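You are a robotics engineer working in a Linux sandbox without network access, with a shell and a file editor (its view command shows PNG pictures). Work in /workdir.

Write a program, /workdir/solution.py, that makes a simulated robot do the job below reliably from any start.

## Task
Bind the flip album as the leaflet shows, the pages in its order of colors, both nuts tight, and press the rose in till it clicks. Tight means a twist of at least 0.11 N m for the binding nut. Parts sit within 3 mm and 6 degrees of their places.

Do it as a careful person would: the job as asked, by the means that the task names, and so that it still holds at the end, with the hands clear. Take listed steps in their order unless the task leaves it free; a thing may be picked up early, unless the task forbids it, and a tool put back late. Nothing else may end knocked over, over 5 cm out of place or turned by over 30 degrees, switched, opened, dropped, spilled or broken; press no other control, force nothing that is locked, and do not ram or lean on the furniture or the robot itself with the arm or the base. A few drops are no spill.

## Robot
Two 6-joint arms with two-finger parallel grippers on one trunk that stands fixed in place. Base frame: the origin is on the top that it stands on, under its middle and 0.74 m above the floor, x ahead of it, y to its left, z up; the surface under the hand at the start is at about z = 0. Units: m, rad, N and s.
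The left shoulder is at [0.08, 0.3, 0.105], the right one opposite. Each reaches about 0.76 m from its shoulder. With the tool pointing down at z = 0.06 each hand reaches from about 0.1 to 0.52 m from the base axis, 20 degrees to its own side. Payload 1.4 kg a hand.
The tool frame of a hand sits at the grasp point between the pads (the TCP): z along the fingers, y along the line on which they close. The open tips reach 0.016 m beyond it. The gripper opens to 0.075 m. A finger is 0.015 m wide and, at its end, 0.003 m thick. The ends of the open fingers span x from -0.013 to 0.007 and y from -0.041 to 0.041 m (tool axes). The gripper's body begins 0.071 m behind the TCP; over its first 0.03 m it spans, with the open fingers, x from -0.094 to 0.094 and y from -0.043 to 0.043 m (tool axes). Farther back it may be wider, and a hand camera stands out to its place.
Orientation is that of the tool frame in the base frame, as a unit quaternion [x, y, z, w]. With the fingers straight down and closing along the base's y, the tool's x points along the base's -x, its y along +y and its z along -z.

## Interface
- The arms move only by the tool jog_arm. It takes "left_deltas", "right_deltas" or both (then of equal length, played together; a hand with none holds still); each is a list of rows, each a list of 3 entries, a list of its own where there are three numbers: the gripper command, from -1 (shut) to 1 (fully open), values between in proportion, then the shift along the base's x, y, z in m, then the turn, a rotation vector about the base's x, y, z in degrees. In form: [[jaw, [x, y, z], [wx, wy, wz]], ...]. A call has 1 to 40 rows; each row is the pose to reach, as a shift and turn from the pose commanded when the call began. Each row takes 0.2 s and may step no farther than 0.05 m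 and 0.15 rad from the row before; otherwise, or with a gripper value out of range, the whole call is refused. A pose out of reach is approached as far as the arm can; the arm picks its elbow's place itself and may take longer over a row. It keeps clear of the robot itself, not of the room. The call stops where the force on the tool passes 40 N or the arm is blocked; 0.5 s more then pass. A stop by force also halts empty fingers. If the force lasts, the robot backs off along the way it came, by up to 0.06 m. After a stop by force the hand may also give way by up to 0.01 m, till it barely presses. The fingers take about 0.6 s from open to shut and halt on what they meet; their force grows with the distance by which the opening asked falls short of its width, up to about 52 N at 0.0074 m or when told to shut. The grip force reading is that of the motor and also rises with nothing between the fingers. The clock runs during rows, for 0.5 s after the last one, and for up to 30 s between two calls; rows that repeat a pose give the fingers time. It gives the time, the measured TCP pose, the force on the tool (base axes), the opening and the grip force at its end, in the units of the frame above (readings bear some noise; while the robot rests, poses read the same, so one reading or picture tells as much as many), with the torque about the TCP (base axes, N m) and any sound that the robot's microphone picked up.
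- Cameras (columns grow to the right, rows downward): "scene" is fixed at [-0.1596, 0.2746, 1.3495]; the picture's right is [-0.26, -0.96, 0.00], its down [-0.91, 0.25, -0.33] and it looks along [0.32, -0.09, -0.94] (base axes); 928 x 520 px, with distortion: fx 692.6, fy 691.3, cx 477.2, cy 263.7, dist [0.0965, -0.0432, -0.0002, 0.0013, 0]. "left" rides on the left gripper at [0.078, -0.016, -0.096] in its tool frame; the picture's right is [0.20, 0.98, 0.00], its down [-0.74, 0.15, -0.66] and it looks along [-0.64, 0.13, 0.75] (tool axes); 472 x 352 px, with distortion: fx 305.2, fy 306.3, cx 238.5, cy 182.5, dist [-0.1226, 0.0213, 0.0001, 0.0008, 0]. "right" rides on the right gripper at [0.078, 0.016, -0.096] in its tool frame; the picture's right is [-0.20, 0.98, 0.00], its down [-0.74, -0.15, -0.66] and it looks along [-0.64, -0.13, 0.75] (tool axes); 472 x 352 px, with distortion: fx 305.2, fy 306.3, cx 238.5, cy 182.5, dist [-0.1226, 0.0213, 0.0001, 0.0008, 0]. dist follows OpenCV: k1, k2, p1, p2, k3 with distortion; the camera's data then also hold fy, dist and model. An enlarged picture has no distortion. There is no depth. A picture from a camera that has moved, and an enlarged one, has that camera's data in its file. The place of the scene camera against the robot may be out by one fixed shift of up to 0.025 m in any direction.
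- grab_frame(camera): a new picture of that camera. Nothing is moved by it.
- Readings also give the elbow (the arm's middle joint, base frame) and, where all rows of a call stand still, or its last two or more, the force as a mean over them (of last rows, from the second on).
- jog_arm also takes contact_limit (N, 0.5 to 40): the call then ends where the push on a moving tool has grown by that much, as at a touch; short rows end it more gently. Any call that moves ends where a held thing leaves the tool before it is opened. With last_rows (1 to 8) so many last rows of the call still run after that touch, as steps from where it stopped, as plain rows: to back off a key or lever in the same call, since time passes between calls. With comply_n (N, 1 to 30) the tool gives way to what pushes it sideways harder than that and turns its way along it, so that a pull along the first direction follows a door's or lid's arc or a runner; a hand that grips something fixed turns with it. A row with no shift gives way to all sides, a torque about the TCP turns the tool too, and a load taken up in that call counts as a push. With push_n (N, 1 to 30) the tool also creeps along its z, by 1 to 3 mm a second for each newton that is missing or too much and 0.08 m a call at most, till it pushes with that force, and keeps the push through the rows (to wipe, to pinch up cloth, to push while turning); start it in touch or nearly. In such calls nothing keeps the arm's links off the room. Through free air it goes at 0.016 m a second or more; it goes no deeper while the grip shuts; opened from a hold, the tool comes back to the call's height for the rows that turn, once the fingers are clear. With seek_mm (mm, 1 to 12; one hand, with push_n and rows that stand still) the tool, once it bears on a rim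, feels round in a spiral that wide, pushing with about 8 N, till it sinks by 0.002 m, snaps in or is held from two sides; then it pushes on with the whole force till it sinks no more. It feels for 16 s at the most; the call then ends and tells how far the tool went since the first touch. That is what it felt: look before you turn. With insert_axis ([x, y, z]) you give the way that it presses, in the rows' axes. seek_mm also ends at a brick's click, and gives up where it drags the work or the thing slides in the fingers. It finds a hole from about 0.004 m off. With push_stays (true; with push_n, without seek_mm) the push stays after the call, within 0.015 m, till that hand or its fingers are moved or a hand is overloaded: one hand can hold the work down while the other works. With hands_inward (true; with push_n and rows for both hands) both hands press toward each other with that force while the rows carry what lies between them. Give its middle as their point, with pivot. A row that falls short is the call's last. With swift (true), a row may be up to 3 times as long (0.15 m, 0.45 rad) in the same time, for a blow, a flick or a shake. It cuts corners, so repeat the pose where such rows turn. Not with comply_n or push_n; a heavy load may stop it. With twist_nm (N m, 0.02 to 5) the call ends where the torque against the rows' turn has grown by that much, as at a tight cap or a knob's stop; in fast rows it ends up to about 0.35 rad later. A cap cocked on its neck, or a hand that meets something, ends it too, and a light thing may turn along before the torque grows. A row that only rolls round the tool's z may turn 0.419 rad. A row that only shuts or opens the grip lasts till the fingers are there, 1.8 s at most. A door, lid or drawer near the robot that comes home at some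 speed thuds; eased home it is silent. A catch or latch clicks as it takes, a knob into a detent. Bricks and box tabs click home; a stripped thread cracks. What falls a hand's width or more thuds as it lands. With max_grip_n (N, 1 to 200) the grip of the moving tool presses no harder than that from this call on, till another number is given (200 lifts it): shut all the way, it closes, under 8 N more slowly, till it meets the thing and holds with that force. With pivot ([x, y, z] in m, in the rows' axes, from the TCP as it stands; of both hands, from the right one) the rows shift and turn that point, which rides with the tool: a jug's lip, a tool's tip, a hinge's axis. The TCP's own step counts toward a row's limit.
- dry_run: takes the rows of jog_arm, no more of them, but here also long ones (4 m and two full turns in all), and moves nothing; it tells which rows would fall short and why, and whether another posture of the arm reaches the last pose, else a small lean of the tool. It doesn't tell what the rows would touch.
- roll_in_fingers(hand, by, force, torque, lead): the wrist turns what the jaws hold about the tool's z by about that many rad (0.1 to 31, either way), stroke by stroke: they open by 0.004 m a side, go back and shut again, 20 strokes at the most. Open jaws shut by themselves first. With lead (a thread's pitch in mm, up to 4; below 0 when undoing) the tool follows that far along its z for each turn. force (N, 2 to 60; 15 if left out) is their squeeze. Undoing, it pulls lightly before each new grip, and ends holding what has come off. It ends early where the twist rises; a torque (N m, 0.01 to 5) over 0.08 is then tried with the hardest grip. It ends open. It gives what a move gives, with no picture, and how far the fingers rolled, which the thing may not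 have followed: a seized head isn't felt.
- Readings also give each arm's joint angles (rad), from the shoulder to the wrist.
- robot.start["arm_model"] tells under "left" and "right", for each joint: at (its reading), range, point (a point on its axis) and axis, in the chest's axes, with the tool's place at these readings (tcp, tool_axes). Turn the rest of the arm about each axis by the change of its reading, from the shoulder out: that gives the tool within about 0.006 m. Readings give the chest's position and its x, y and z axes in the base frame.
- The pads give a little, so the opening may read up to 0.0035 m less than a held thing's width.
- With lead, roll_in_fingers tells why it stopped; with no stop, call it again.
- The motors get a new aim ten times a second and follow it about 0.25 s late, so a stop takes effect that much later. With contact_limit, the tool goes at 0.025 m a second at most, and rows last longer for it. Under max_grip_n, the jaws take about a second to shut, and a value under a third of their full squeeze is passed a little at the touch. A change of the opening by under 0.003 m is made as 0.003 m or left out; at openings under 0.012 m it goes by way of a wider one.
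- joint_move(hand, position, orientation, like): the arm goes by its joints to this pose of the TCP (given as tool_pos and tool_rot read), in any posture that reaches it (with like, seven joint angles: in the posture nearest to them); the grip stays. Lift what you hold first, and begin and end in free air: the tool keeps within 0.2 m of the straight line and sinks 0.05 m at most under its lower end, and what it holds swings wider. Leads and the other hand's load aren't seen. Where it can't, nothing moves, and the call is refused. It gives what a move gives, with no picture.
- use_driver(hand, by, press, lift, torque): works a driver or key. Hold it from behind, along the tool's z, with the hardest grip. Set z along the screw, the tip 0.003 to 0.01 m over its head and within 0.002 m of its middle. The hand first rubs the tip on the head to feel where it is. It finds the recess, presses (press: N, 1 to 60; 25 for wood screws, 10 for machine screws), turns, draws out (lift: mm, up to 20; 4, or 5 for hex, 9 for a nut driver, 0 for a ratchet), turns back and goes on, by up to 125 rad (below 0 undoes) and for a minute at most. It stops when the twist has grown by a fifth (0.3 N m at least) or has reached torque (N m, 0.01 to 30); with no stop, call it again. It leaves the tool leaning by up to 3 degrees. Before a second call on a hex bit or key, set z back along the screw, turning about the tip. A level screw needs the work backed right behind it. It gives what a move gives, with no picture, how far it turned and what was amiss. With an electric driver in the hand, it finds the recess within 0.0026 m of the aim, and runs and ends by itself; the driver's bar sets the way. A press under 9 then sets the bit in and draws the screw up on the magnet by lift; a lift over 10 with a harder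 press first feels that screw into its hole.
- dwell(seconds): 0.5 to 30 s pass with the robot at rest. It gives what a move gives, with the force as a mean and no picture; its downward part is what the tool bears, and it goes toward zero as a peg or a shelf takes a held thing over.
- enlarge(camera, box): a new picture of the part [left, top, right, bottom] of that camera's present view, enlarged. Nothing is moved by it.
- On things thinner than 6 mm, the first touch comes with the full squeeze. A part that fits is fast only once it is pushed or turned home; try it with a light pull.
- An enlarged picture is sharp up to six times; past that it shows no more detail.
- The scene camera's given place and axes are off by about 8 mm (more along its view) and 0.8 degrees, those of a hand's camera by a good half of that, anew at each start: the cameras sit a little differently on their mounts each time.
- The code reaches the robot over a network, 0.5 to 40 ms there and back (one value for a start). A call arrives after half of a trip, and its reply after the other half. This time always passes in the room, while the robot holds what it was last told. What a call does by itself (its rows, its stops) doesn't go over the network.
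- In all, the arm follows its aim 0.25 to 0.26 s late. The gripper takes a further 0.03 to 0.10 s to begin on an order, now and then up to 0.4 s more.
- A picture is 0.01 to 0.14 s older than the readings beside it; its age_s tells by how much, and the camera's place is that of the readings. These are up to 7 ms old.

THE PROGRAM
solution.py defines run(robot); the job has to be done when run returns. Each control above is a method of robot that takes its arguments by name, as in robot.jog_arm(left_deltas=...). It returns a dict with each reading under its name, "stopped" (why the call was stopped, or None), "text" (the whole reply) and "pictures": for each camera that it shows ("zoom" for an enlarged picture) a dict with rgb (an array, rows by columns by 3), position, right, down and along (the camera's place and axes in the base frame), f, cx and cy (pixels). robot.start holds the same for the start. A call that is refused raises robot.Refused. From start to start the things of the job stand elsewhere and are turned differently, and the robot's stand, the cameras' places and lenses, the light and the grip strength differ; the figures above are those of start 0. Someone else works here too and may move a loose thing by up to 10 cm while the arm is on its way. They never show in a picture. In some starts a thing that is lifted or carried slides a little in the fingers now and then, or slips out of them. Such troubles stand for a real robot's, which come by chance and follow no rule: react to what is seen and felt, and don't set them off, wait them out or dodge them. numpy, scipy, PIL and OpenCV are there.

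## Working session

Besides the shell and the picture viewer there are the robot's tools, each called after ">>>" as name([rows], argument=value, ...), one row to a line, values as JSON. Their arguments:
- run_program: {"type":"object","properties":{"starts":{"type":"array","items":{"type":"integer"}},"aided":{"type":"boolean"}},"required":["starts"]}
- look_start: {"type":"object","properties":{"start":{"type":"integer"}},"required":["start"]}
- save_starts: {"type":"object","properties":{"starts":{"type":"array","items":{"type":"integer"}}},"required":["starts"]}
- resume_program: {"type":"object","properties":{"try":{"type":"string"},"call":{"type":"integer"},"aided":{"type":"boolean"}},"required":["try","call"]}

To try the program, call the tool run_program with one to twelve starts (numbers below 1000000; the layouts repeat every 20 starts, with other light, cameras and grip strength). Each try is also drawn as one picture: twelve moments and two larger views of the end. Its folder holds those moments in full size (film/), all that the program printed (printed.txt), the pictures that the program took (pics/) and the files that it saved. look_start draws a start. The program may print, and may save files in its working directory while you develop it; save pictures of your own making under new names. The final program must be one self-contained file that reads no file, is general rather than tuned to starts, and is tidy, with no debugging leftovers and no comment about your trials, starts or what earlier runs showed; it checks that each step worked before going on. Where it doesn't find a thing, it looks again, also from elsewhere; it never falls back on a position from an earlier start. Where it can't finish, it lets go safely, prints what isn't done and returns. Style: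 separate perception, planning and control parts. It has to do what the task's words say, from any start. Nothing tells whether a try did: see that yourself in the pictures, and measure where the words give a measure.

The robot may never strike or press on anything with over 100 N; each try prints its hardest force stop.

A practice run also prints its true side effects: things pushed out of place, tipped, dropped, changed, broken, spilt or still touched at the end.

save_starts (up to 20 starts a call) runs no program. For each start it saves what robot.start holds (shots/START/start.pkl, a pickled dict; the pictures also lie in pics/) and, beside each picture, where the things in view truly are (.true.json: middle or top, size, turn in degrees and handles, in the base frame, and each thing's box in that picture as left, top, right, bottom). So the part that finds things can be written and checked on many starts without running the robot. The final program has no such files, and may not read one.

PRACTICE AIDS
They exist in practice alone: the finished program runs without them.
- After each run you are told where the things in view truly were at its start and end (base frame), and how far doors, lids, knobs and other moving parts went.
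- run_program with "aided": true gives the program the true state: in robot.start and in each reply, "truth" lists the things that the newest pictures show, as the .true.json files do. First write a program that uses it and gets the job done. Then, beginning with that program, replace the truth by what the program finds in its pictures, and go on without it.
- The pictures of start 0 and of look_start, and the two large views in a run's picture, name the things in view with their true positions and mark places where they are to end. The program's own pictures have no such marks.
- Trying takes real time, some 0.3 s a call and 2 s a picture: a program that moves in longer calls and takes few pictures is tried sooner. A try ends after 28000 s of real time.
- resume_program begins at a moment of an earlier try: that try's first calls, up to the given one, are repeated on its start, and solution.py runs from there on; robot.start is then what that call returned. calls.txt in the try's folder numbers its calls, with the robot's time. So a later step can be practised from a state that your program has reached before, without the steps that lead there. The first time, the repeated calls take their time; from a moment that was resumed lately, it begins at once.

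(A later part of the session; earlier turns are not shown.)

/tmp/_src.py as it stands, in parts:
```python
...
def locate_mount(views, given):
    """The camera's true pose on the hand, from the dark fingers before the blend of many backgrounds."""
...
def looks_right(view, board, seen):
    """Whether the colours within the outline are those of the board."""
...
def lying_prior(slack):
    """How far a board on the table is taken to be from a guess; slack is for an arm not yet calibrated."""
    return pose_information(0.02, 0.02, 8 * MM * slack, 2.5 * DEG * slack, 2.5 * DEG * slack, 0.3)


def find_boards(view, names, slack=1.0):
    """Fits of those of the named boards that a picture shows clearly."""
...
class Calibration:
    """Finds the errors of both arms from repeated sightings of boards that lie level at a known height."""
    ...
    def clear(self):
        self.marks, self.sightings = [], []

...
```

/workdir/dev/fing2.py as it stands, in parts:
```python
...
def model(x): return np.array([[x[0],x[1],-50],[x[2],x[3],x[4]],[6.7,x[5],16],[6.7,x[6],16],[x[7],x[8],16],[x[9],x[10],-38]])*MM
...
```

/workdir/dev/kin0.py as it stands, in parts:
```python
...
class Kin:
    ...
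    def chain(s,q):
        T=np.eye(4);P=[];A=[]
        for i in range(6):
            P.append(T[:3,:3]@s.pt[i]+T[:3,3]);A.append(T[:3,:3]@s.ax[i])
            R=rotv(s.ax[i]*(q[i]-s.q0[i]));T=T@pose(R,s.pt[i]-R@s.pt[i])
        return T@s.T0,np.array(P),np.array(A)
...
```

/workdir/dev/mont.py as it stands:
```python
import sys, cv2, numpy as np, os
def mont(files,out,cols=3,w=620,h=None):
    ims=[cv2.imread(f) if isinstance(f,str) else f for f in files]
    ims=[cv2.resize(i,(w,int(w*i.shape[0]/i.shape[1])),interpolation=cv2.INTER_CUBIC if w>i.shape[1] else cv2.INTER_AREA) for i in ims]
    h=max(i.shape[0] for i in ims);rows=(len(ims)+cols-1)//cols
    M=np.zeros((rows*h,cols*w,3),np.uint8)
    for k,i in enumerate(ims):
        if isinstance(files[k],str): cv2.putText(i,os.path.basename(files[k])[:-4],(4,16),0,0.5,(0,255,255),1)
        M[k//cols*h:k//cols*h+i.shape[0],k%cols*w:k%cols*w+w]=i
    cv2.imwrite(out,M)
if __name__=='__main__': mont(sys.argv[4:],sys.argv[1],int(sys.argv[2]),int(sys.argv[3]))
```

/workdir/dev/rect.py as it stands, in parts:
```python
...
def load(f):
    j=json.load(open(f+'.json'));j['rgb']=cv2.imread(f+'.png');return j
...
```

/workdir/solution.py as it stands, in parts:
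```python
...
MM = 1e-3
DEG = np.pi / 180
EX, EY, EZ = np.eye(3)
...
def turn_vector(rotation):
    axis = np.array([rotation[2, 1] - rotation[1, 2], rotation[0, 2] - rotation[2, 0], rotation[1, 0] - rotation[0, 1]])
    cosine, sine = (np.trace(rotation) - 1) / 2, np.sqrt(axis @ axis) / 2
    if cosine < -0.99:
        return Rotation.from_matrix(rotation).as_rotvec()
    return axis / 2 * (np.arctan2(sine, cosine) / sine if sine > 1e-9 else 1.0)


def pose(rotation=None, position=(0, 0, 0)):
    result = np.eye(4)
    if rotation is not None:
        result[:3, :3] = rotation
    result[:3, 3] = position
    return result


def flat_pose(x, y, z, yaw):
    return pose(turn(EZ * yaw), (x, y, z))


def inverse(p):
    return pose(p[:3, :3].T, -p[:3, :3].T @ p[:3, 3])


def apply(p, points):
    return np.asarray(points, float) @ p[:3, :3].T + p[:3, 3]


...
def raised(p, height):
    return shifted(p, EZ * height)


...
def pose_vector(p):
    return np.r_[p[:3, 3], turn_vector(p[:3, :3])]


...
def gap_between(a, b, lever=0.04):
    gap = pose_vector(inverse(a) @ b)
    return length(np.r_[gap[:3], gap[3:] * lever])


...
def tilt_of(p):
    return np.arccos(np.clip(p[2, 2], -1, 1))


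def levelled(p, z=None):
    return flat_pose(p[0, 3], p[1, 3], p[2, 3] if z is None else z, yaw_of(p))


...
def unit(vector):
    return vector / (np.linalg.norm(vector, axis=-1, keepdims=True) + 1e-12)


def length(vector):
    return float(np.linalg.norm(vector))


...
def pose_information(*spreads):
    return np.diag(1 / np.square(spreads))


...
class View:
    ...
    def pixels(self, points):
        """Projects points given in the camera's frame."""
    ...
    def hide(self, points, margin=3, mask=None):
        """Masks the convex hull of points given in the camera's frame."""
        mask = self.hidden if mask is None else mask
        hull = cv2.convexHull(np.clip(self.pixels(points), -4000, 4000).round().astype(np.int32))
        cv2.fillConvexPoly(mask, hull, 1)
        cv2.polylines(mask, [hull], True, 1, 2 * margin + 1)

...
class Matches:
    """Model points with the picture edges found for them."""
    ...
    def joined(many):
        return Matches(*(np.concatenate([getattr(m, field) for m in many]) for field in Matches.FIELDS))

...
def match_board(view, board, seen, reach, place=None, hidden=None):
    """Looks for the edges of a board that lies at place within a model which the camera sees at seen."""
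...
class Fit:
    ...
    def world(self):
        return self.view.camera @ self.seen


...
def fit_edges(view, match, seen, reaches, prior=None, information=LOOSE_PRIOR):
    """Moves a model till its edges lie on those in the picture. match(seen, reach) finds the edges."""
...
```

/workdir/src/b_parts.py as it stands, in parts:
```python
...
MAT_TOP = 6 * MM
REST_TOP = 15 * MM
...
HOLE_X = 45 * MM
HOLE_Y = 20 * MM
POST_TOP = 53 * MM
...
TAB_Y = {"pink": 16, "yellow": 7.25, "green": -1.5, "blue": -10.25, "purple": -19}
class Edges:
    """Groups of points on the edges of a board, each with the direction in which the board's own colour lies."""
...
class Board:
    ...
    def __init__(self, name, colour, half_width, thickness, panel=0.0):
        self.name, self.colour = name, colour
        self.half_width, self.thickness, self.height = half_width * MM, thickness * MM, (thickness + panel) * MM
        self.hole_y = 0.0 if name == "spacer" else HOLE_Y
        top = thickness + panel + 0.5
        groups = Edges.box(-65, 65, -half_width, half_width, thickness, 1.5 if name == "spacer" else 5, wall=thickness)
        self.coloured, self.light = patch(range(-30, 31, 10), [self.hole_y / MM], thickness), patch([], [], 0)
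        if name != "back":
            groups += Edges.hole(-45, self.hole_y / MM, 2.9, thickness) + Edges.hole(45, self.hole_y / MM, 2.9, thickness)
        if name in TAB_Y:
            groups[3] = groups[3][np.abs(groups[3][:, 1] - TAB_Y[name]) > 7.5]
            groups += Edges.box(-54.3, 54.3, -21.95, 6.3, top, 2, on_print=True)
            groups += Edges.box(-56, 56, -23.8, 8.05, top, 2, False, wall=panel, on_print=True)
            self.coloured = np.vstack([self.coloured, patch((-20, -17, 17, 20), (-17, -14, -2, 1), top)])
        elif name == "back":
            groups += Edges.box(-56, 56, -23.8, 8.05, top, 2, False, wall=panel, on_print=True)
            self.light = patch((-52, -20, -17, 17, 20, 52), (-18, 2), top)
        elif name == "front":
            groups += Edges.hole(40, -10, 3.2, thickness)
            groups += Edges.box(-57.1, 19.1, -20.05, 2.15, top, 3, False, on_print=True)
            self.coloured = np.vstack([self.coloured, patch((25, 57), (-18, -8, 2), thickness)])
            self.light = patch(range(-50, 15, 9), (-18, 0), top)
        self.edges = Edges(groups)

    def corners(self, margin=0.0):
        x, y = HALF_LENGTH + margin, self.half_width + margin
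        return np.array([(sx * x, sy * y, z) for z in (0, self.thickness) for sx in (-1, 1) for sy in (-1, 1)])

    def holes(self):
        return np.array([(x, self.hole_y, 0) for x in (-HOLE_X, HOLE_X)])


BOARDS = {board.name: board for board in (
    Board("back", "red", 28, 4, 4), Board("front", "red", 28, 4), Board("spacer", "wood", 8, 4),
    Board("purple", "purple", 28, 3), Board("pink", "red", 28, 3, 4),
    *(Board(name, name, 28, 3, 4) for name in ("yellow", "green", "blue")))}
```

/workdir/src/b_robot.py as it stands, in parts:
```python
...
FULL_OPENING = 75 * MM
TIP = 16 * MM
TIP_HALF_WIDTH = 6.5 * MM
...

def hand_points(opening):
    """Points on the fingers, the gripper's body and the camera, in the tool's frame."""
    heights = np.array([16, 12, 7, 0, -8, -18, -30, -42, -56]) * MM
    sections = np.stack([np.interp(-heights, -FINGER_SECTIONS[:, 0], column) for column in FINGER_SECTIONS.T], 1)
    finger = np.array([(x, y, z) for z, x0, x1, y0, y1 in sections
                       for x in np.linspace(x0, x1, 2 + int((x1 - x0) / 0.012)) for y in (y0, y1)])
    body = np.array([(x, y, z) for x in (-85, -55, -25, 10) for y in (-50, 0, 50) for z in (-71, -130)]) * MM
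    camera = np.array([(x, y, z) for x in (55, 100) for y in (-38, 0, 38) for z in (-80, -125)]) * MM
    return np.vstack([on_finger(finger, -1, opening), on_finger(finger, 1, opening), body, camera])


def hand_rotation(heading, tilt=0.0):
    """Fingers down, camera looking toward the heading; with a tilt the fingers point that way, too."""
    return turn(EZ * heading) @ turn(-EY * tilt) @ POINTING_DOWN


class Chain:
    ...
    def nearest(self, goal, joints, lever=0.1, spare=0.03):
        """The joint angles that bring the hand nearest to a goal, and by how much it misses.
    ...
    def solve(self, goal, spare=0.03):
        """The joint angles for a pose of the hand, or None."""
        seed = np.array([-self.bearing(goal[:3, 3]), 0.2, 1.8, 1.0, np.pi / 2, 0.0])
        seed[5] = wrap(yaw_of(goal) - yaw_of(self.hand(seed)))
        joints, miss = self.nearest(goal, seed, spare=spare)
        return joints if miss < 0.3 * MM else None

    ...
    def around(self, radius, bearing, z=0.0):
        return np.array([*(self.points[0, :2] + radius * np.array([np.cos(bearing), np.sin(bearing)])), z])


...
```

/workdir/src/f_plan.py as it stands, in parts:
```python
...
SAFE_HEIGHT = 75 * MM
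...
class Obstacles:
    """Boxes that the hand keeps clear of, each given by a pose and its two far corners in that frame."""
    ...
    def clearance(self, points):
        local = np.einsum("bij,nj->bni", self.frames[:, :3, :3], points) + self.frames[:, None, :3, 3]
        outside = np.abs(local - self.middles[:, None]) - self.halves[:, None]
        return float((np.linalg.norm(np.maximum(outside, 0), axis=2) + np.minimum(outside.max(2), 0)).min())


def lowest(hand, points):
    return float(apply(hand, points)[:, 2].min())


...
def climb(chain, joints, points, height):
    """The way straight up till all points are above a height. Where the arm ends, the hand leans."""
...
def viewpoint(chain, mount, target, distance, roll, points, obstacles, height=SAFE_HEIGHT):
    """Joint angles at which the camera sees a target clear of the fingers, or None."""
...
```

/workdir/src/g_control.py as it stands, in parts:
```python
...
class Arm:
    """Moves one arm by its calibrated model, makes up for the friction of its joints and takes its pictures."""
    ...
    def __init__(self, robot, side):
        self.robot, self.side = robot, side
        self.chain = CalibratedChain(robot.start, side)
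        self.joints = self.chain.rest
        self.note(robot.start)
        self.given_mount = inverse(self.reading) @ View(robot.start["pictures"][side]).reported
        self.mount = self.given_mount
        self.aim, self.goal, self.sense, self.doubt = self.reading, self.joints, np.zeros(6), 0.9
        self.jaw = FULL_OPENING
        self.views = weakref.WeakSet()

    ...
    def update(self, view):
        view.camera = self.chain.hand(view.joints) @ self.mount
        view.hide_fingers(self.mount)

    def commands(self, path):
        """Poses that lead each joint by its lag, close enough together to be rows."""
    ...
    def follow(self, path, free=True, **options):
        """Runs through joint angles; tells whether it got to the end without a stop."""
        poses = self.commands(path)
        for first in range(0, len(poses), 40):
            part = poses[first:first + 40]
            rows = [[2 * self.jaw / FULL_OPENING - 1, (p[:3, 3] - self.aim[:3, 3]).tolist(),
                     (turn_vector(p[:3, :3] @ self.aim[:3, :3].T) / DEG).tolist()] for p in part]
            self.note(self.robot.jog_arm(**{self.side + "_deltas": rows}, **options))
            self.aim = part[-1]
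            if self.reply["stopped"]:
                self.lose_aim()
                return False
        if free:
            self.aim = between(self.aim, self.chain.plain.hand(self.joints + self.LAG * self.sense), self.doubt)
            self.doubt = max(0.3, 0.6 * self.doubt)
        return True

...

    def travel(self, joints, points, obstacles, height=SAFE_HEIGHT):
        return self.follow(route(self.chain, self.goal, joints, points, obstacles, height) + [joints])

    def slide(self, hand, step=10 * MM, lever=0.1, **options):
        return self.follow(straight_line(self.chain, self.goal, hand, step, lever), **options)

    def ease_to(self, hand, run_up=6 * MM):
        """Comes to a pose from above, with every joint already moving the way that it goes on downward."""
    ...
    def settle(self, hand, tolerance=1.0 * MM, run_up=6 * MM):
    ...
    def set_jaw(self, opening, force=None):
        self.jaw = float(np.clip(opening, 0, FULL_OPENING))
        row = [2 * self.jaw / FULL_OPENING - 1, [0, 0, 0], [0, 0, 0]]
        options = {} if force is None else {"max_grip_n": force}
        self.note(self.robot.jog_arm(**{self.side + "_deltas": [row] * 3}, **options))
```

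View /workdir/v/a.png

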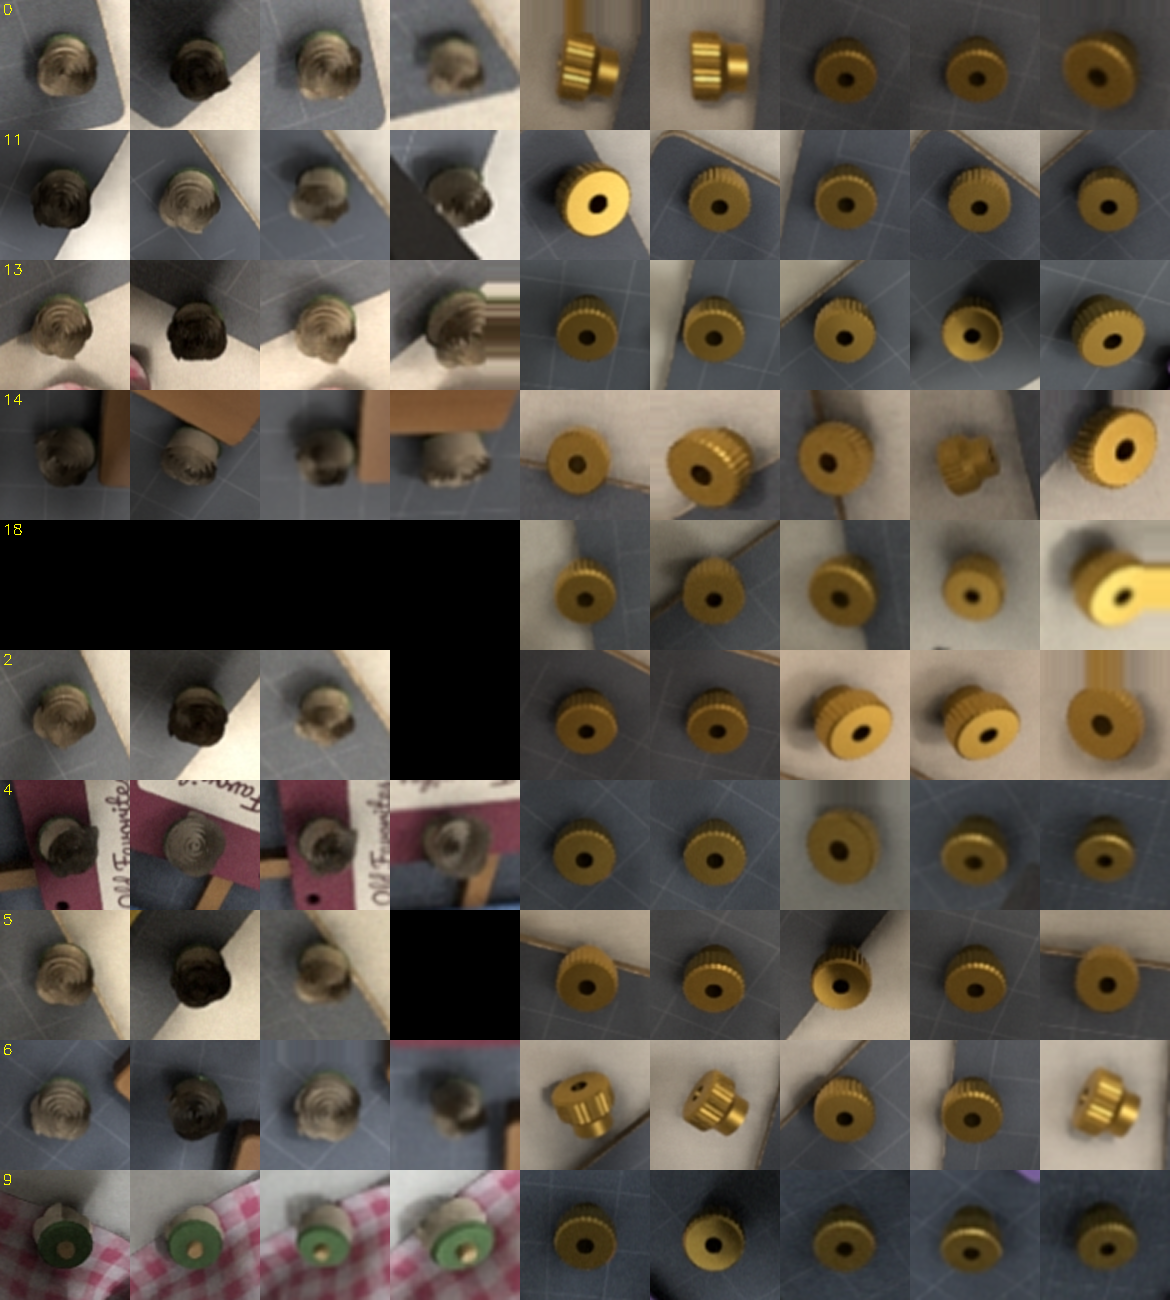

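```bash
cd /workdir && cat > src/e_world.py <<'E'
# ------------------------------------------------------------------------------------------- world model

class Thing:
    """A loose part and where it was last seen or put."""

    def __init__(self, model, place):
        self.model, self.place = model, place

    @property
    def position(self):
        return self.place[:3, 3]

    def boxes(self):
        return [(self.place, *self.model.bounds)]

    def points(self):
        """Its extent, in its own frame."""
        low, high = self.model.bounds
        return np.array([(x, y, z) for x in np.linspace(low[0], high[0], 5) for y in (low[1], high[1]) for z in (low[2], high[2])])

    def match(self, view, seen, reach, hidden=None):
        return self.model.match(view, seen, reach, hidden=hidden)

    def fit(self, view, seen, reaches, hidden=None, **prior):
        return fit_edges(view, lambda at, reach: self.match(view, at, reach, hidden), seen, reaches, model=self.model, **prior)

    def is_clear(self, fit):
        return self.model.is_clear(fit.view, fit.seen, fit)

    def find(self, view, slack=1.0):
        """Poses in the camera's frame at which a picture shows parts of this kind."""
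        return [fit.seen for fit in find_boards(view, [self.model.name], slack)]


class Album(Thing):
    """The back cover with the layers that are on its posts."""

    def __init__(self, place):
        super().__init__(BOARDS["back"], place)
        self.layers = [(self.model, np.eye(4))]

    @property
    def top(self):
        return sum(board.thickness for board, _ in self.layers)

    @staticmethod
    def seat(board, z):
        return flat_pose(0, HOLE_Y - board.hole_y, z, 0)

    def add(self, board):
        self.layers.append((board, self.seat(board, self.top)))

    def boxes(self):
        low, high = self.model.bounds
        posts = [(self.place, (x - 6 * MM, HOLE_Y - 3 * MM, 0), (x + 6 * MM, HOLE_Y + 3 * MM, POST_TOP)) for x in (-HOLE_X, HOLE_X)]
        return [(self.place, low, (high[0], high[1], self.top + 4 * MM))] + posts

    def uppermost_wide(self):
        return self.layers[-2 if self.layers[-1][0].name == "spacer" else -1]

    def match(self, view, seen, reach, hidden=None):
        hidden = (view.hidden if hidden is None else hidden).copy()
        matches = []
        for board, place in self.layers[::-1]:
            matches.append(board.match(view, seen, reach, place, hidden))
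            if board.name != "spacer":
                return Matches.joined(matches)
            view.hide(apply(seen @ place, board.corners(0.5 * MM)), 2, hidden)

    def is_clear(self, fit):
        board, place = self.layers[-1]
        return board.is_clear(fit.view, fit.seen @ place, fit)


def fixed_boxes():
    """The robot's own pole and arm bases, and the wall at its right."""
    spans = [((-0.05, -0.045, 0), (0.045, 0.045, 0.6)), ((-1, -1, 0), (1, -0.42, 1))]
    for y in (-0.3, 0.3):
        spans += [((0.02, y - 0.04, 0), (0.105, y + 0.04, 0.15)), ((0.02, y - 0.1, 0), (0.1, y + 0.1, 0.008))]
    return [(np.eye(4), low, high) for low, high in spans]


def rest_boxes(board, place):
    """The two rails on which a board lies."""
    reach = board.half_width + 15 * MM
    return [(place, (x - 5 * MM, -reach, -9 * MM), (x + 5 * MM, reach, -0.5 * MM)) for x in (-30 * MM, 30 * MM)]


class World:
    def __init__(self):
        self.things, self.fixed = [], fixed_boxes()

    def named(self, name):
        return [thing for thing in self.things if thing.model.name == name]

    def obstacles(self, *left_out):
        return Obstacles(self.fixed + [box for thing in self.things if thing not in left_out for box in thing.boxes()])


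E
cat >> src/f_plan.py <<'E'
class Grip:
    """A way to hold a part: the hand's pose in the part's frame, the jaw's openings and the squeeze."""

    def __init__(self, hand, width, opening, force, cost):
        self.hand, self.width, self.opening, self.force, self.cost = hand, width, opening, force, cost


def tips_at(rotation, x, y, z):
    """The hand's pose with the middle of its tips over x, y and their lowest corner at z."""
    middle = rotation @ (EZ * TIP)
    return pose(rotation, np.array([x, y, z + TIP_HALF_WIDTH * abs(rotation[2, 0])]) - middle)


def board_grips(board, place):
    """Grips across a board's long edges. On a rest the tips reach below it; on the table they stop just above."""
    depth = -2.2 * MM if place[2, 3] > 11 * MM else 0.6 * MM
    width = 2 * board.half_width
    return [Grip(tips_at(hand_rotation(heading, tilt * DEG), 0, 0, depth), width, width + 15 * MM, 12, abs(tilt - 3))
            for tilt in (0, 8, 14, 20, 26, 32, -8, -16) for heading in (0, np.pi)]


def can_work_at(chain, hand, opening, obstacles, lift=15 * MM, room=2.5 * MM):
    """Joint angles for a pose from which the hand can also rise straight, or None."""
    if obstacles.clearance(apply(hand, hand_points(opening))) < room:
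        return None
    joints = chain.solve(hand, spare=0.05)
    if joints is None or chain.nearest(raised(hand, lift), joints, spare=0.04)[1] > 0.3 * MM:
        return None
    return joints


def choose_grip(chain, grips, place, obstacles, suits):
    """The cheapest grip with which the arm can take a part at a place and which suits what comes next."""
    for grip in sorted(grips, key=lambda grip: grip.cost):
        if can_work_at(chain, place @ grip.hand, grip.opening, obstacles) is not None and suits(grip):
            return grip
    return None


E
python3 - <<'E'
p='/workdir/src/b_parts.py';s=open(p).read()
s=s.replace('''        self.edges = Edges(groups)
''','''        self.edges = Edges(groups)
        self.bounds = np.array([(-65, -half_width, 0), (73 if name in TAB_Y else 65, half_width, thickness + panel)]) * MM
''')
s=s.replace('''    def holes(self):''','''    def match(self, view, seen, reach, place=None, hidden=None):
        return match_board(view, self, seen, reach, place, hidden)

    def is_clear(self, view, seen, fit):
        return fit.share > 0.8 and fit.count > 60 and fit.spread < 1.0 * MM and looks_right(view, self, seen)

    def holes(self):''')
open(p,'w').write(s)
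p='/workdir/src/b_robot.py';s=open(p).read()
s=s.replace("def hand_points(opening):","@functools.lru_cache(maxsize=64)\ndef hand_points(opening):")
open(p,'w').write(s)
E
cat > src/h_job.py <<'E'
# ----------------------------------------------------------------------------------------------- the job

PAGE_ORDER = ("pink", "yellow", "green", "blue", "purple")
LAYERS = [name for page in PAGE_ORDER for name in ("spacer", page)] + ["front"]
# Where each arm looks first: radius, bearing and roll of the hand in degrees.
SURVEY = {"left": [(0.40, -15, 0), (0.50, -42, 0), (0.40, -58, 0), (0.34, -55, -70), (0.25, -48, 0), (0.17, -45, 0),
                   (0.25, -10, 0), (0.30, 5, 70), (0.40, 25, 0), (0.18, 50, 0), (0.38, 55, 0)],
          "right": [(0.44, -2, 0), (0.42, 18, 0), (0.45, 42, 0), (0.36, 58, 50), (0.36, 48, -60), (0.24, 45, 0),
                    (0.20, 100, 0), (0.22, 5, 0)]}
HELD_PRIOR = pose_information(4 * MM, 0.7 * MM, 3 * MM, 2 * DEG, 8 * DEG, 1.5 * DEG)


class Unfinished(Exception):
    """A step failed for good."""


class Slipped(Exception):
    """The part is no longer in the hand."""


class Job:
    def __init__(self, robot):
        self.left, self.right = Arm(robot, "left"), Arm(robot, "right")
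        self.calibration = Calibration([self.left, self.right])
        self.world = World()
        self.album = None

    # Looking

    def look_at(self, arm, target, distance=0.27, roll=0.0):
        points, obstacles = hand_points(FULL_OPENING), self.world.obstacles()
        joints = viewpoint(arm.chain, arm.mount, target, distance, roll, points, obstacles)
        if joints is None:
            return None
        arm.jaw = FULL_OPENING
        arm.travel(joints, points, obstacles)
        return arm.look()

    def survey(self):
        views = {}
        for arm in (self.left, self.right):
            looks = [self.look_at(arm, arm.chain.around(radius, bearing * DEG, 0.01), roll=roll * DEG)
                     for radius, bearing, roll in SURVEY[arm.side]]
            views[arm] = [view for view in looks if view is not None]
            arm.mount = inverse(locate_mount(views[arm], arm.given_mount).seen)
            for view in views[arm]:
                arm.update(view)
        for arm in views:
            for view in views[arm]:
                for fit in find_boards(view, PAGE_ORDER + ("front",), slack=3):
                    if fit.extent > 0.55:
                        self.calibration.add(arm, fit, REST_TOP, reach=0.1)
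        self.calibration.solve((300, 100, 30, 10, 5))
        self.calibration.clear()
        fits = [(arm, fit) for arm in views for view in views[arm] for fit in find_boards(view, BOARDS)]
        for arm, fit in fits:
            if fit.model.name != "back":
                self.calibration.add(arm, fit, REST_TOP, reach=15 * MM)
        self.calibration.solve((10, 4, 4))
        for _, fit in sorted(fits, key=lambda entry: entry[1].spread):
            self.take_note(fit)

    def take_note(self, fit):
        board, known = fit.model, self.world.named(fit.model.name)
        if len(known) >= max(1, LAYERS.count(board.name)) or any(length(thing.position - fit.world[:3, 3]) < 15 * MM for thing in known):
            return
        if board.name == "back":
            self.album = Album(fit.world)
            self.world.things.append(self.album)
            return
        self.world.things.append(Thing(board, fit.world))
        if abs(fit.world[2, 3] - REST_TOP) < 4 * MM:
            self.world.fixed += rest_boxes(board, levelled(fit.world, REST_TOP))

    def sight(self, arm, thing, view, reaches=(8, 5, 3, 2)):
        """Updates a thing's place from a picture; tells whether the picture shows it."""
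        expected = inverse(view.camera) @ thing.place
        fit = thing.fit(view, expected, reaches, information=lying_prior(1))
        if not thing.is_clear(fit):
            return False
        if thing is not self.album and abs(fit.world[2, 3] - REST_TOP) < 3 * MM:
            self.calibration.add(arm, fit, REST_TOP)
            self.calibration.solve((4,))
        thing.place, thing.last_fit = fit.world, fit
        return True

    # Picking and putting

    def pick(self, arm, thing, suits):
        """Takes a thing with a grip that suits what comes next, and lifts it a little."""
        for _ in range(6):
            obstacles = self.world.obstacles(thing)
            grip = choose_grip(arm.chain, board_grips(thing.model, thing.place), thing.place, obstacles, suits)
            if grip is None:
                raise Unfinished(f"no way to take hold of the {thing.model.name}")
            hand = thing.place @ grip.hand
            above = raised(hand, 70 * MM if thing is self.album else 45 * MM)
            arm.jaw = grip.opening
            arm.travel(arm.chain.nearest(above, arm.chain.solve(hand), lever=0.02)[0], hand_points(grip.opening), self.world.obstacles())
            before = thing.place
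            if not self.sight(arm, thing, arm.look()):
                raise Unfinished("lost " + thing.model.name)
            if gap_between(before, thing.place) > 8 * MM:
                continue
            hand = thing.place @ grip.hand
            arm.slide(raised(hand, 20 * MM))
            arm.settle(hand, run_up=8 * MM)
            arm.set_jaw(0, grip.force)
            say("grip", thing.model.name, grip.cost, arm.opening, arm.reply[arm.side + "_grip_force"], pose_vector(inverse(hand) @ arm.hand))
            if abs(arm.opening - grip.width + 1.5 * MM) < 3 * MM:
                arm.held = inverse(grip.hand)
                arm.slide(raised(hand, 15 * MM), step=5 * MM)
                return grip
            self.let_go(arm, grip.opening)
        raise Unfinished(f"could not pick up the {thing.model.name}")

    def let_go(self, arm, opening, rise=20 * MM):
        arm.set_jaw(opening)
        arm.slide(raised(arm.hand, rise), step=6 * MM, lever=0.03)

    def carry(self, arm, thing, place, height=SAFE_HEIGHT):
        joints = arm.chain.solve(place @ inverse(arm.held))
        if joints is None:
            raise Unfinished(f"cannot bring the {thing.model.name} to its place")
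        points = np.vstack([hand_points(FULL_OPENING), apply(arm.held, thing.points())])
        if not arm.travel(joints, points, self.world.obstacles(thing), height):
            raise Slipped

    def measure_held(self, arm, thing, view):
        fit = thing.fit(view, inverse(arm.mount) @ arm.held, (7, 4, 2.5, 2), information=HELD_PRIOR)
        say("held", fit.share, fit.count, pose_vector(inverse(arm.held) @ arm.mount @ fit.seen))
        if not thing.is_clear(fit):
            raise Slipped
        arm.held = arm.mount @ fit.seen
        return fit

    def put(self, arm, thing, place, grip):
        self.carry(arm, thing, raised(place, 20 * MM), height=45 * MM)
        self.measure_held(arm, thing, arm.look())
        arm.ease_to(raised(place, 4 * MM) @ inverse(arm.held))
        arm.slide(raised(place, -0.5 * MM) @ inverse(arm.held), step=1.5 * MM, free=False)
        thing.place = place
        self.let_go(arm, grip.opening)

    # The album

    def album_site(self):
        """On the mat between the page rests, with the spine away from the left arm."""
        pages = np.mean([thing.position for thing in self.world.things if thing.model.name in PAGE_ORDER + ("front",)], 0)
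        spacers = np.mean([thing.position for thing in self.world.named("spacer")], 0)
        site = pages + unit(pages - spacers) * 68 * MM
        return flat_pose(site[0], site[1], MAT_TOP, self.left.chain.bearing(site) - np.pi / 2)

    def reaches(self, arm, place, grip, *left_out, lift=15 * MM):
        return can_work_at(arm.chain, place @ grip.hand, grip.opening, self.world.obstacles(*left_out), lift) is not None

    def set_up_album(self):
        arm, site = self.left, self.album_site()
        grip = self.pick(arm, self.album, lambda grip: self.reaches(arm, site, grip, self.album))
        self.put(arm, self.album, site, grip)
        self.view_album()

    def view_album(self):
        arm = self.left
        points = hand_points(FULL_OPENING)
        arm.jaw = FULL_OPENING
        arm.follow(climb(arm.chain, arm.goal, points, max(SAFE_HEIGHT, self.album.position[2] + self.album.top + 40 * MM)) + [])
        ok = self.sight(arm, self.album, arm.look())
        fit = self.album.last_fit
        say("album", ok, fit.share, fit.count, self.album.position, turn_vector(self.album.place[:3, :3]) / DEG, tilt_of(self.album.place) / DEG)

    def seats(self, board, z):
        """The poses in which a board is on the posts at a height."""
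        seat = self.album.place @ self.album.seat(board, z)
        return [seat, seat @ flat_pose(0, 0, 0, np.pi)] if board.name == "spacer" else [seat]

    def stack(self, thing):
        arm, album, board = self.left, self.album, thing.model

        def seat_for(grip):
            lift = POST_TOP + 14 * MM - album.top
            for index, seat in enumerate(self.seats(board, album.top)):
                if self.reaches(arm, seat, grip, album, thing, lift=lift):
                    return index
            return None

        grip = self.pick(arm, thing, lambda grip: seat_for(grip) is not None)
        way = seat_for(grip)
        album.place = album.last_fit.world

        def over(z):
            return self.seats(board, z)[way]

        def measure():
            view = arm.look()
            held = self.measure_held(arm, thing, view)
            hidden = view.hidden.copy()
            view.hide(apply(held.seen, thing.points()), 4, hidden)
            fit = album.fit(view, inverse(view.camera) @ album.place, (4, 2.5, 2), hidden, information=pose_information(1 * MM, 1 * MM, 0.5 * MM, 0.2 * DEG, 0.2 * DEG, 0.5 * DEG))
            say("  album", fit.share, fit.count, pose_vector(inverse(album.place) @ fit.world))
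            album.place = fit.world
            offsets = apply(inverse(over(POST_TOP)) @ held.world, board.holes()) - board.holes()
            say("  offsets", offsets.ravel() * 1e3)
            return offsets

        self.carry(arm, thing, over(POST_TOP + 12 * MM))
        measure()
        for _ in range(6):
            arm.ease_to(over(POST_TOP + 3 * MM) @ inverse(arm.held))
            offsets = measure()
            if np.linalg.norm(offsets[:, :2], axis=1).max() < 0.8 * MM:
                break
            arm.doubt = max(arm.doubt, 0.5)
        arm.rebase()
        arm.slide(raised(arm.hand, -offsets[:, 2].max() - 7 * MM), step=1.5 * MM, free=False)
        measure()
        tips = lowest(over(0) @ inverse(arm.held), hand_points(grip.width)) - album.position[2]
        floor = album.top + (4 * MM if board.name == "spacer" else 0)
        arm.slide(over(floor - tips + 0.5 * MM) @ inverse(arm.held), step=3 * MM, free=False)
        measure()
        arm.set_jaw(grip.width + 10 * MM)
        album.add(board)
        self.world.things.remove(thing)
        self.view_album()

    def bind(self):
        self.survey()
        self.set_up_album()
        for name in LAYERS:
            self.stack(min(self.world.named(name), key=lambda thing: -thing.position[1]))


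E
python3 - <<'E'
p='/workdir/src/g_control.py';s=open(p).read()
s=s.replace('''    def travel(''','''    def rebase(self):
        """Makes the next move start from where the hand is, not from where it was sent."""
        self.goal = self.joints
        self.aim = self.chain.plain.hand(self.joints + self.LAG * self.sense)

    def travel(''')
s=s.replace("        self.jaw = FULL_OPENING\n","        self.jaw, self.held = FULL_OPENING, None\n")
s=s.replace('''        poses = self.commands(path)
''','''        poses = self.commands(path or [self.goal])
''')
open(p,'w').write(s)
E
cat > dev/hooks.py <<'E'
import pickle, traceback, time, os
LOG=open('log.txt','w');PICS=[0]
def fmt(x):
    if isinstance(x,np.ndarray):
        if x.shape==(6,) and getattr(fmt,'pose',True) and np.abs(x[:3]).max()<.05: return '(%.1f %.1f %.1f | %.1f %.1f %.1f)'%(*x[:3]*1e3,*x[3:]/DEG)
        return '['+' '.join('%.4g'%round(v,4 if np.abs(x).max()<.7 else 1) for v in x.ravel())+']'
    if isinstance(x,(float,np.floating)): return '%.4g'%x
    return str(x)
def say(*a):
    LOG.write('c%d '%CALLS[0]+' '.join(fmt(x) for x in a)+'\n');LOG.flush()
CALLS=[0];RECORD=[]
class Spy:
    def __init__(s,robot): s._r=robot;s.start=robot.start;s.Refused=robot.Refused;s.truth={}
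    def __getattr__(s,name):
        f=getattr(s._r,name)
        def g(**k):
            r=f(**k);CALLS[0]+=1
            extra={a:b for a,b in r.items() if a not in s.start and a not in('taken','truth') and 'allow' not in a}
            if r['stopped'] or extra: say('!!',name,r['stopped'],str(extra)[:400])
            if 'truth' in r and r.get('pictures'): s.truth=r['truth']
            return r
        return g
_look=Arm.look
def look(self):
    v=_look(self);v.call=CALLS[0];RECORD.append(dict(call=CALLS[0],side=self.side,joints=v.joints,opening=v.opening,camera=v.camera,mount=self.mount,errors=self.chain.errors,held=self.held,fits=[],truth=self.robot.truth));v.record=RECORD[-1];return v
Arm.look=look
_fit=Thing.fit
def fit(self,view,*a,**k):
    f=_fit(self,view,*a,**k);m=f.matches
    view.record['fits'].append(dict(name=type(self).__name__+':'+self.model.name,px=view.pixels(apply(f.seen,m.points)),good=f.good,expected=m.expected,seen=f.seen,start=a[0],share=f.share));return f
Thing.fit=fit
def guarded(robot,body):
    job=Job(Spy(robot))
    try: body(job)
    except Exception:
        t=traceback.format_exc();say(t);print(t[-300:])
    pickle.dump(RECORD,open('record.pkl','wb'))
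    return job
E
cat > dev/m1.py <<'E'
def run(robot):
    guarded(robot,lambda job:job.bind())
E
cat > dev/build.sh <<'E'
#!/bin/bash
cd /workdir; if [ -z "$1" ]; then cat src/[a-z]_*.py > solution.py; else cat src/[a-y]_*.py dev/hooks.py $1 > solution.py; fi; python3 -m py_compile solution.py && wc -l solution.py
E
cat > dev/show.py <<'E'
import sys,pickle,glob,cv2,numpy as np
sys.path.insert(0,'/workdir/dev')
from mont import mont
run=sys.argv[1];R={r['call']:r for r in pickle.load(open(run+'/record.pkl','rb'))};ims=[];W=int(sys.argv[2])
for c in map(int,sys.argv[3:]):
    k=max(x for x in R if x<=c);r=R[k];f=glob.glob(run+'/pics/%03d_*.png'%k)[0]
    im=cv2.resize((255*(cv2.imread(f)/255.)**.8).astype(np.uint8),None,fx=2,fy=2,interpolation=cv2.INTER_CUBIC)
    for F in r['fits']:
        for p,g,e in zip(F['px'],F['good'],F['expected']):
            if e: cv2.circle(im,tuple(((p+.5)*2-.5).round().astype(int)),2 if W<700 else 1,(0,255,0) if g else (0,0,255),-1)
    cv2.putText(im,str(k),(4,30),0,1,(0,255,255),2);ims.append(im)
mont(ims,'/workdir/v/a.png',min(len(ims),max(1,1420//W)),W)
E
dev/build.sh dev/m1.py
```

```text
1380 solution.py
```

>>> run_program(starts=[12], aided=true)

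```text
start 12: the program ran to its end; ended at 105 s after 60 calls; force stops 0; side effects: album spacer1 is still touched; picture: runs/010_start12/film.png
truly, at the start (base frame, m): back cover middle [0.278, 0.164, 0.033], turned -72.0 degrees; spacer strip middle [0.443, 0.248, 0.017], turned -1.0 degrees; album page middle [0.342, -0.025, 0.019], turned -91.0 degrees; spacer strip middle [0.442, 0.205, 0.017], turned -1.0 degrees; album page middle [0.264, 0.347, 0.019], turned -91.0 degrees; spacer strip middle [0.441, 0.162, 0.017], turned -1.0 degrees; album page middle [0.428, -0.027, 0.019], turned -91.0 degrees; spacer strip middle [0.44, 0.119, 0.017], turned -1.0 degrees; album page middle [0.436, 0.343, 0.019], turned -91.0 degrees; spacer strip middle [0.439, 0.076, 0.017], turned -1.0 degrees; album page middle [0.256, -0.023, 0.017], turned -91.0 degrees; front cover middle [0.35, 0.349, 0.017], turned -91.0 degrees; binding nut middle [0.313, -0.169, 0.015], turned -33.0 degrees; binding nut middle [0.207, -0.183, 0.015], turned -75.0 degrees; paper rose middle [0.336, 0.432, 0.016], turned -133.0 degrees; page rest middle [0.35, 0.349, 0.011], turned -91.0 degrees
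truly, at the end (base frame, m): back cover middle [0.278, 0.168, 0.033], turned -123.0 degrees; spacer strip middle [0.296, 0.16, 0.073], turned -123.0 degrees; album page middle [0.342, -0.025, 0.019], turned -91.0 degrees; spacer strip middle [0.442, 0.203, 0.017], turned -1.0 degrees; album page middle [0.264, 0.347, 0.019], turned -91.0 degrees; spacer strip middle [0.441, 0.16, 0.017], turned -1.0 degrees; album page middle [0.428, -0.027, 0.019], turned -91.0 degrees; spacer strip middle [0.44, 0.117, 0.017], turned -1.0 degrees; album page middle [0.436, 0.343, 0.019], turned -91.0 degrees; spacer strip middle [0.439, 0.074, 0.017], turned -1.0 degrees; album page middle [0.256, -0.023, 0.017], turned -91.0 degrees; front cover middle [0.35, 0.349, 0.017], turned -91.0 degrees; binding nut middle [0.313, -0.169, 0.015], turned -33.0 degrees; binding nut middle [0.207, -0.183, 0.015], turned -75.0 degrees; spacer rest middle [0.441, 0.159, 0.011], turned -91.0 degrees; project board middle [0.481, 0.161, 0.003], turned -91.0 degrees
^^^^^^^^^^^^^^^^^^^^^^^^^^^^^^^^^^^^^^^^^^^^^^^^^^^^
  File "solution.py", line 1315, in stack
    measure()
    ~~~~~~~^^
  File "solution.py", line 1304, in measure
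    held = self.measure_held(arm, thing, view)
  File "solution.py", line 1241, in measure_held
    raise Slipped
<run_path>.Slipped
```

```bash
cd /workdir && ls && wc -l src/* dev/* && cat runs/010_start12/log.txt | head -100
```

```text
__pycache__
dev
pics
runs
shots
solution.py
src
start0
v
   123 src/a_geometry.py
   102 src/b_parts.py
   144 src/b_robot.py
   212 src/c_view.py
   128 src/d_boards.py
    59 src/e_calibration.py
    99 src/e_world.py
   125 src/f_plan.py
   116 src/g_control.py
   232 src/h_job.py
    23 dev/an5.py
     2 dev/build.sh
    41 dev/cal1.py
    30 dev/cal2.py
    38 dev/cal3.py
    29 dev/cal4.py
    22 dev/colstat.py
    18 dev/e1.py
    30 dev/e2.py
    40 dev/e3.py
    30 dev/e4.py
    28 dev/e5.py
    29 dev/e6.py
    61 dev/fing1.py
    35 dev/fing2.py
    78 dev/fit0.py
    38 dev/hooks.py
    36 dev/kin0.py
    17 dev/lag.py
    44 dev/load.py
     2 dev/m1.py
    11 dev/mont.py
     8 dev/rect.py
    12 dev/show.py
     8 dev/t1.py
    21 dev/t2.py
    25 dev/t3.py
     9 dev/t4.py
    15 dev/t5.py
    26 dev/x0.py
  2146 total
c43 !! jog_arm None {'left_mean force': [0.85, -0.15, 3.71], 'right_mean force': [-1.76, 0.13, -1.31]}
c43 grip back 3 0.0554 13.7 (-0.5 -0.3 -0.6 | -0.3 0.2 -0.2)
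c46 held 0.9587 162 (-0.4 0.0 -1.4 | 0.0 -0.0 -0.2)
c49 !! jog_arm None {'left_mean force': [0.84, -0.54, 3.81], 'right_mean force': [-1.2, 0.24, -0.87]}
c52 album True 0.9924 187 [0.2621 0.1655 0.0057] [-0.5 -0.3 -123.3] 0.4824
c57 !! jog_arm None {'left_mean force': [-2.62, 0.38, 0.5], 'right_mean force': [-1.19, -0.05, -0.87]}
c57 grip spacer 3 0.0156 15.8 (2.1 0.2 3.4 | -0.6 0.5 0.1)
c60 held 0.8441 63 (1.2 -0.0 4.2 | -0.1 0.1 -0.4)
c60 Traceback (most recent call last):
  File "solution.py", line 1374, in guarded
    try: body(job)
         ~~~~^^^^^
  File "solution.py", line 1380, in <lambda>
    guarded(robot,lambda job:job.bind())
                             ~~~~~~~~^^
  File "solution.py", line 1338, in bind
    self.stack(min(self.world.named(name), key=lambda thing: -thing.position[1]))
    ~~~~~~~~~~^^^^^^^^^^^^^^^^^^^^^^^^^^^^^^^^^^^^^^^^^^^^^^^^^^^^^^^^^^^^^^^^^^^
  File "solution.py", line 1315, in stack
    measure()
    ~~~~~~~^^
  File "solution.py", line 1304, in measure
    held = self.measure_held(arm, thing, view)
  File "solution.py", line 1241, in measure_held
    raise Slipped
<run_path>.Slipped
```

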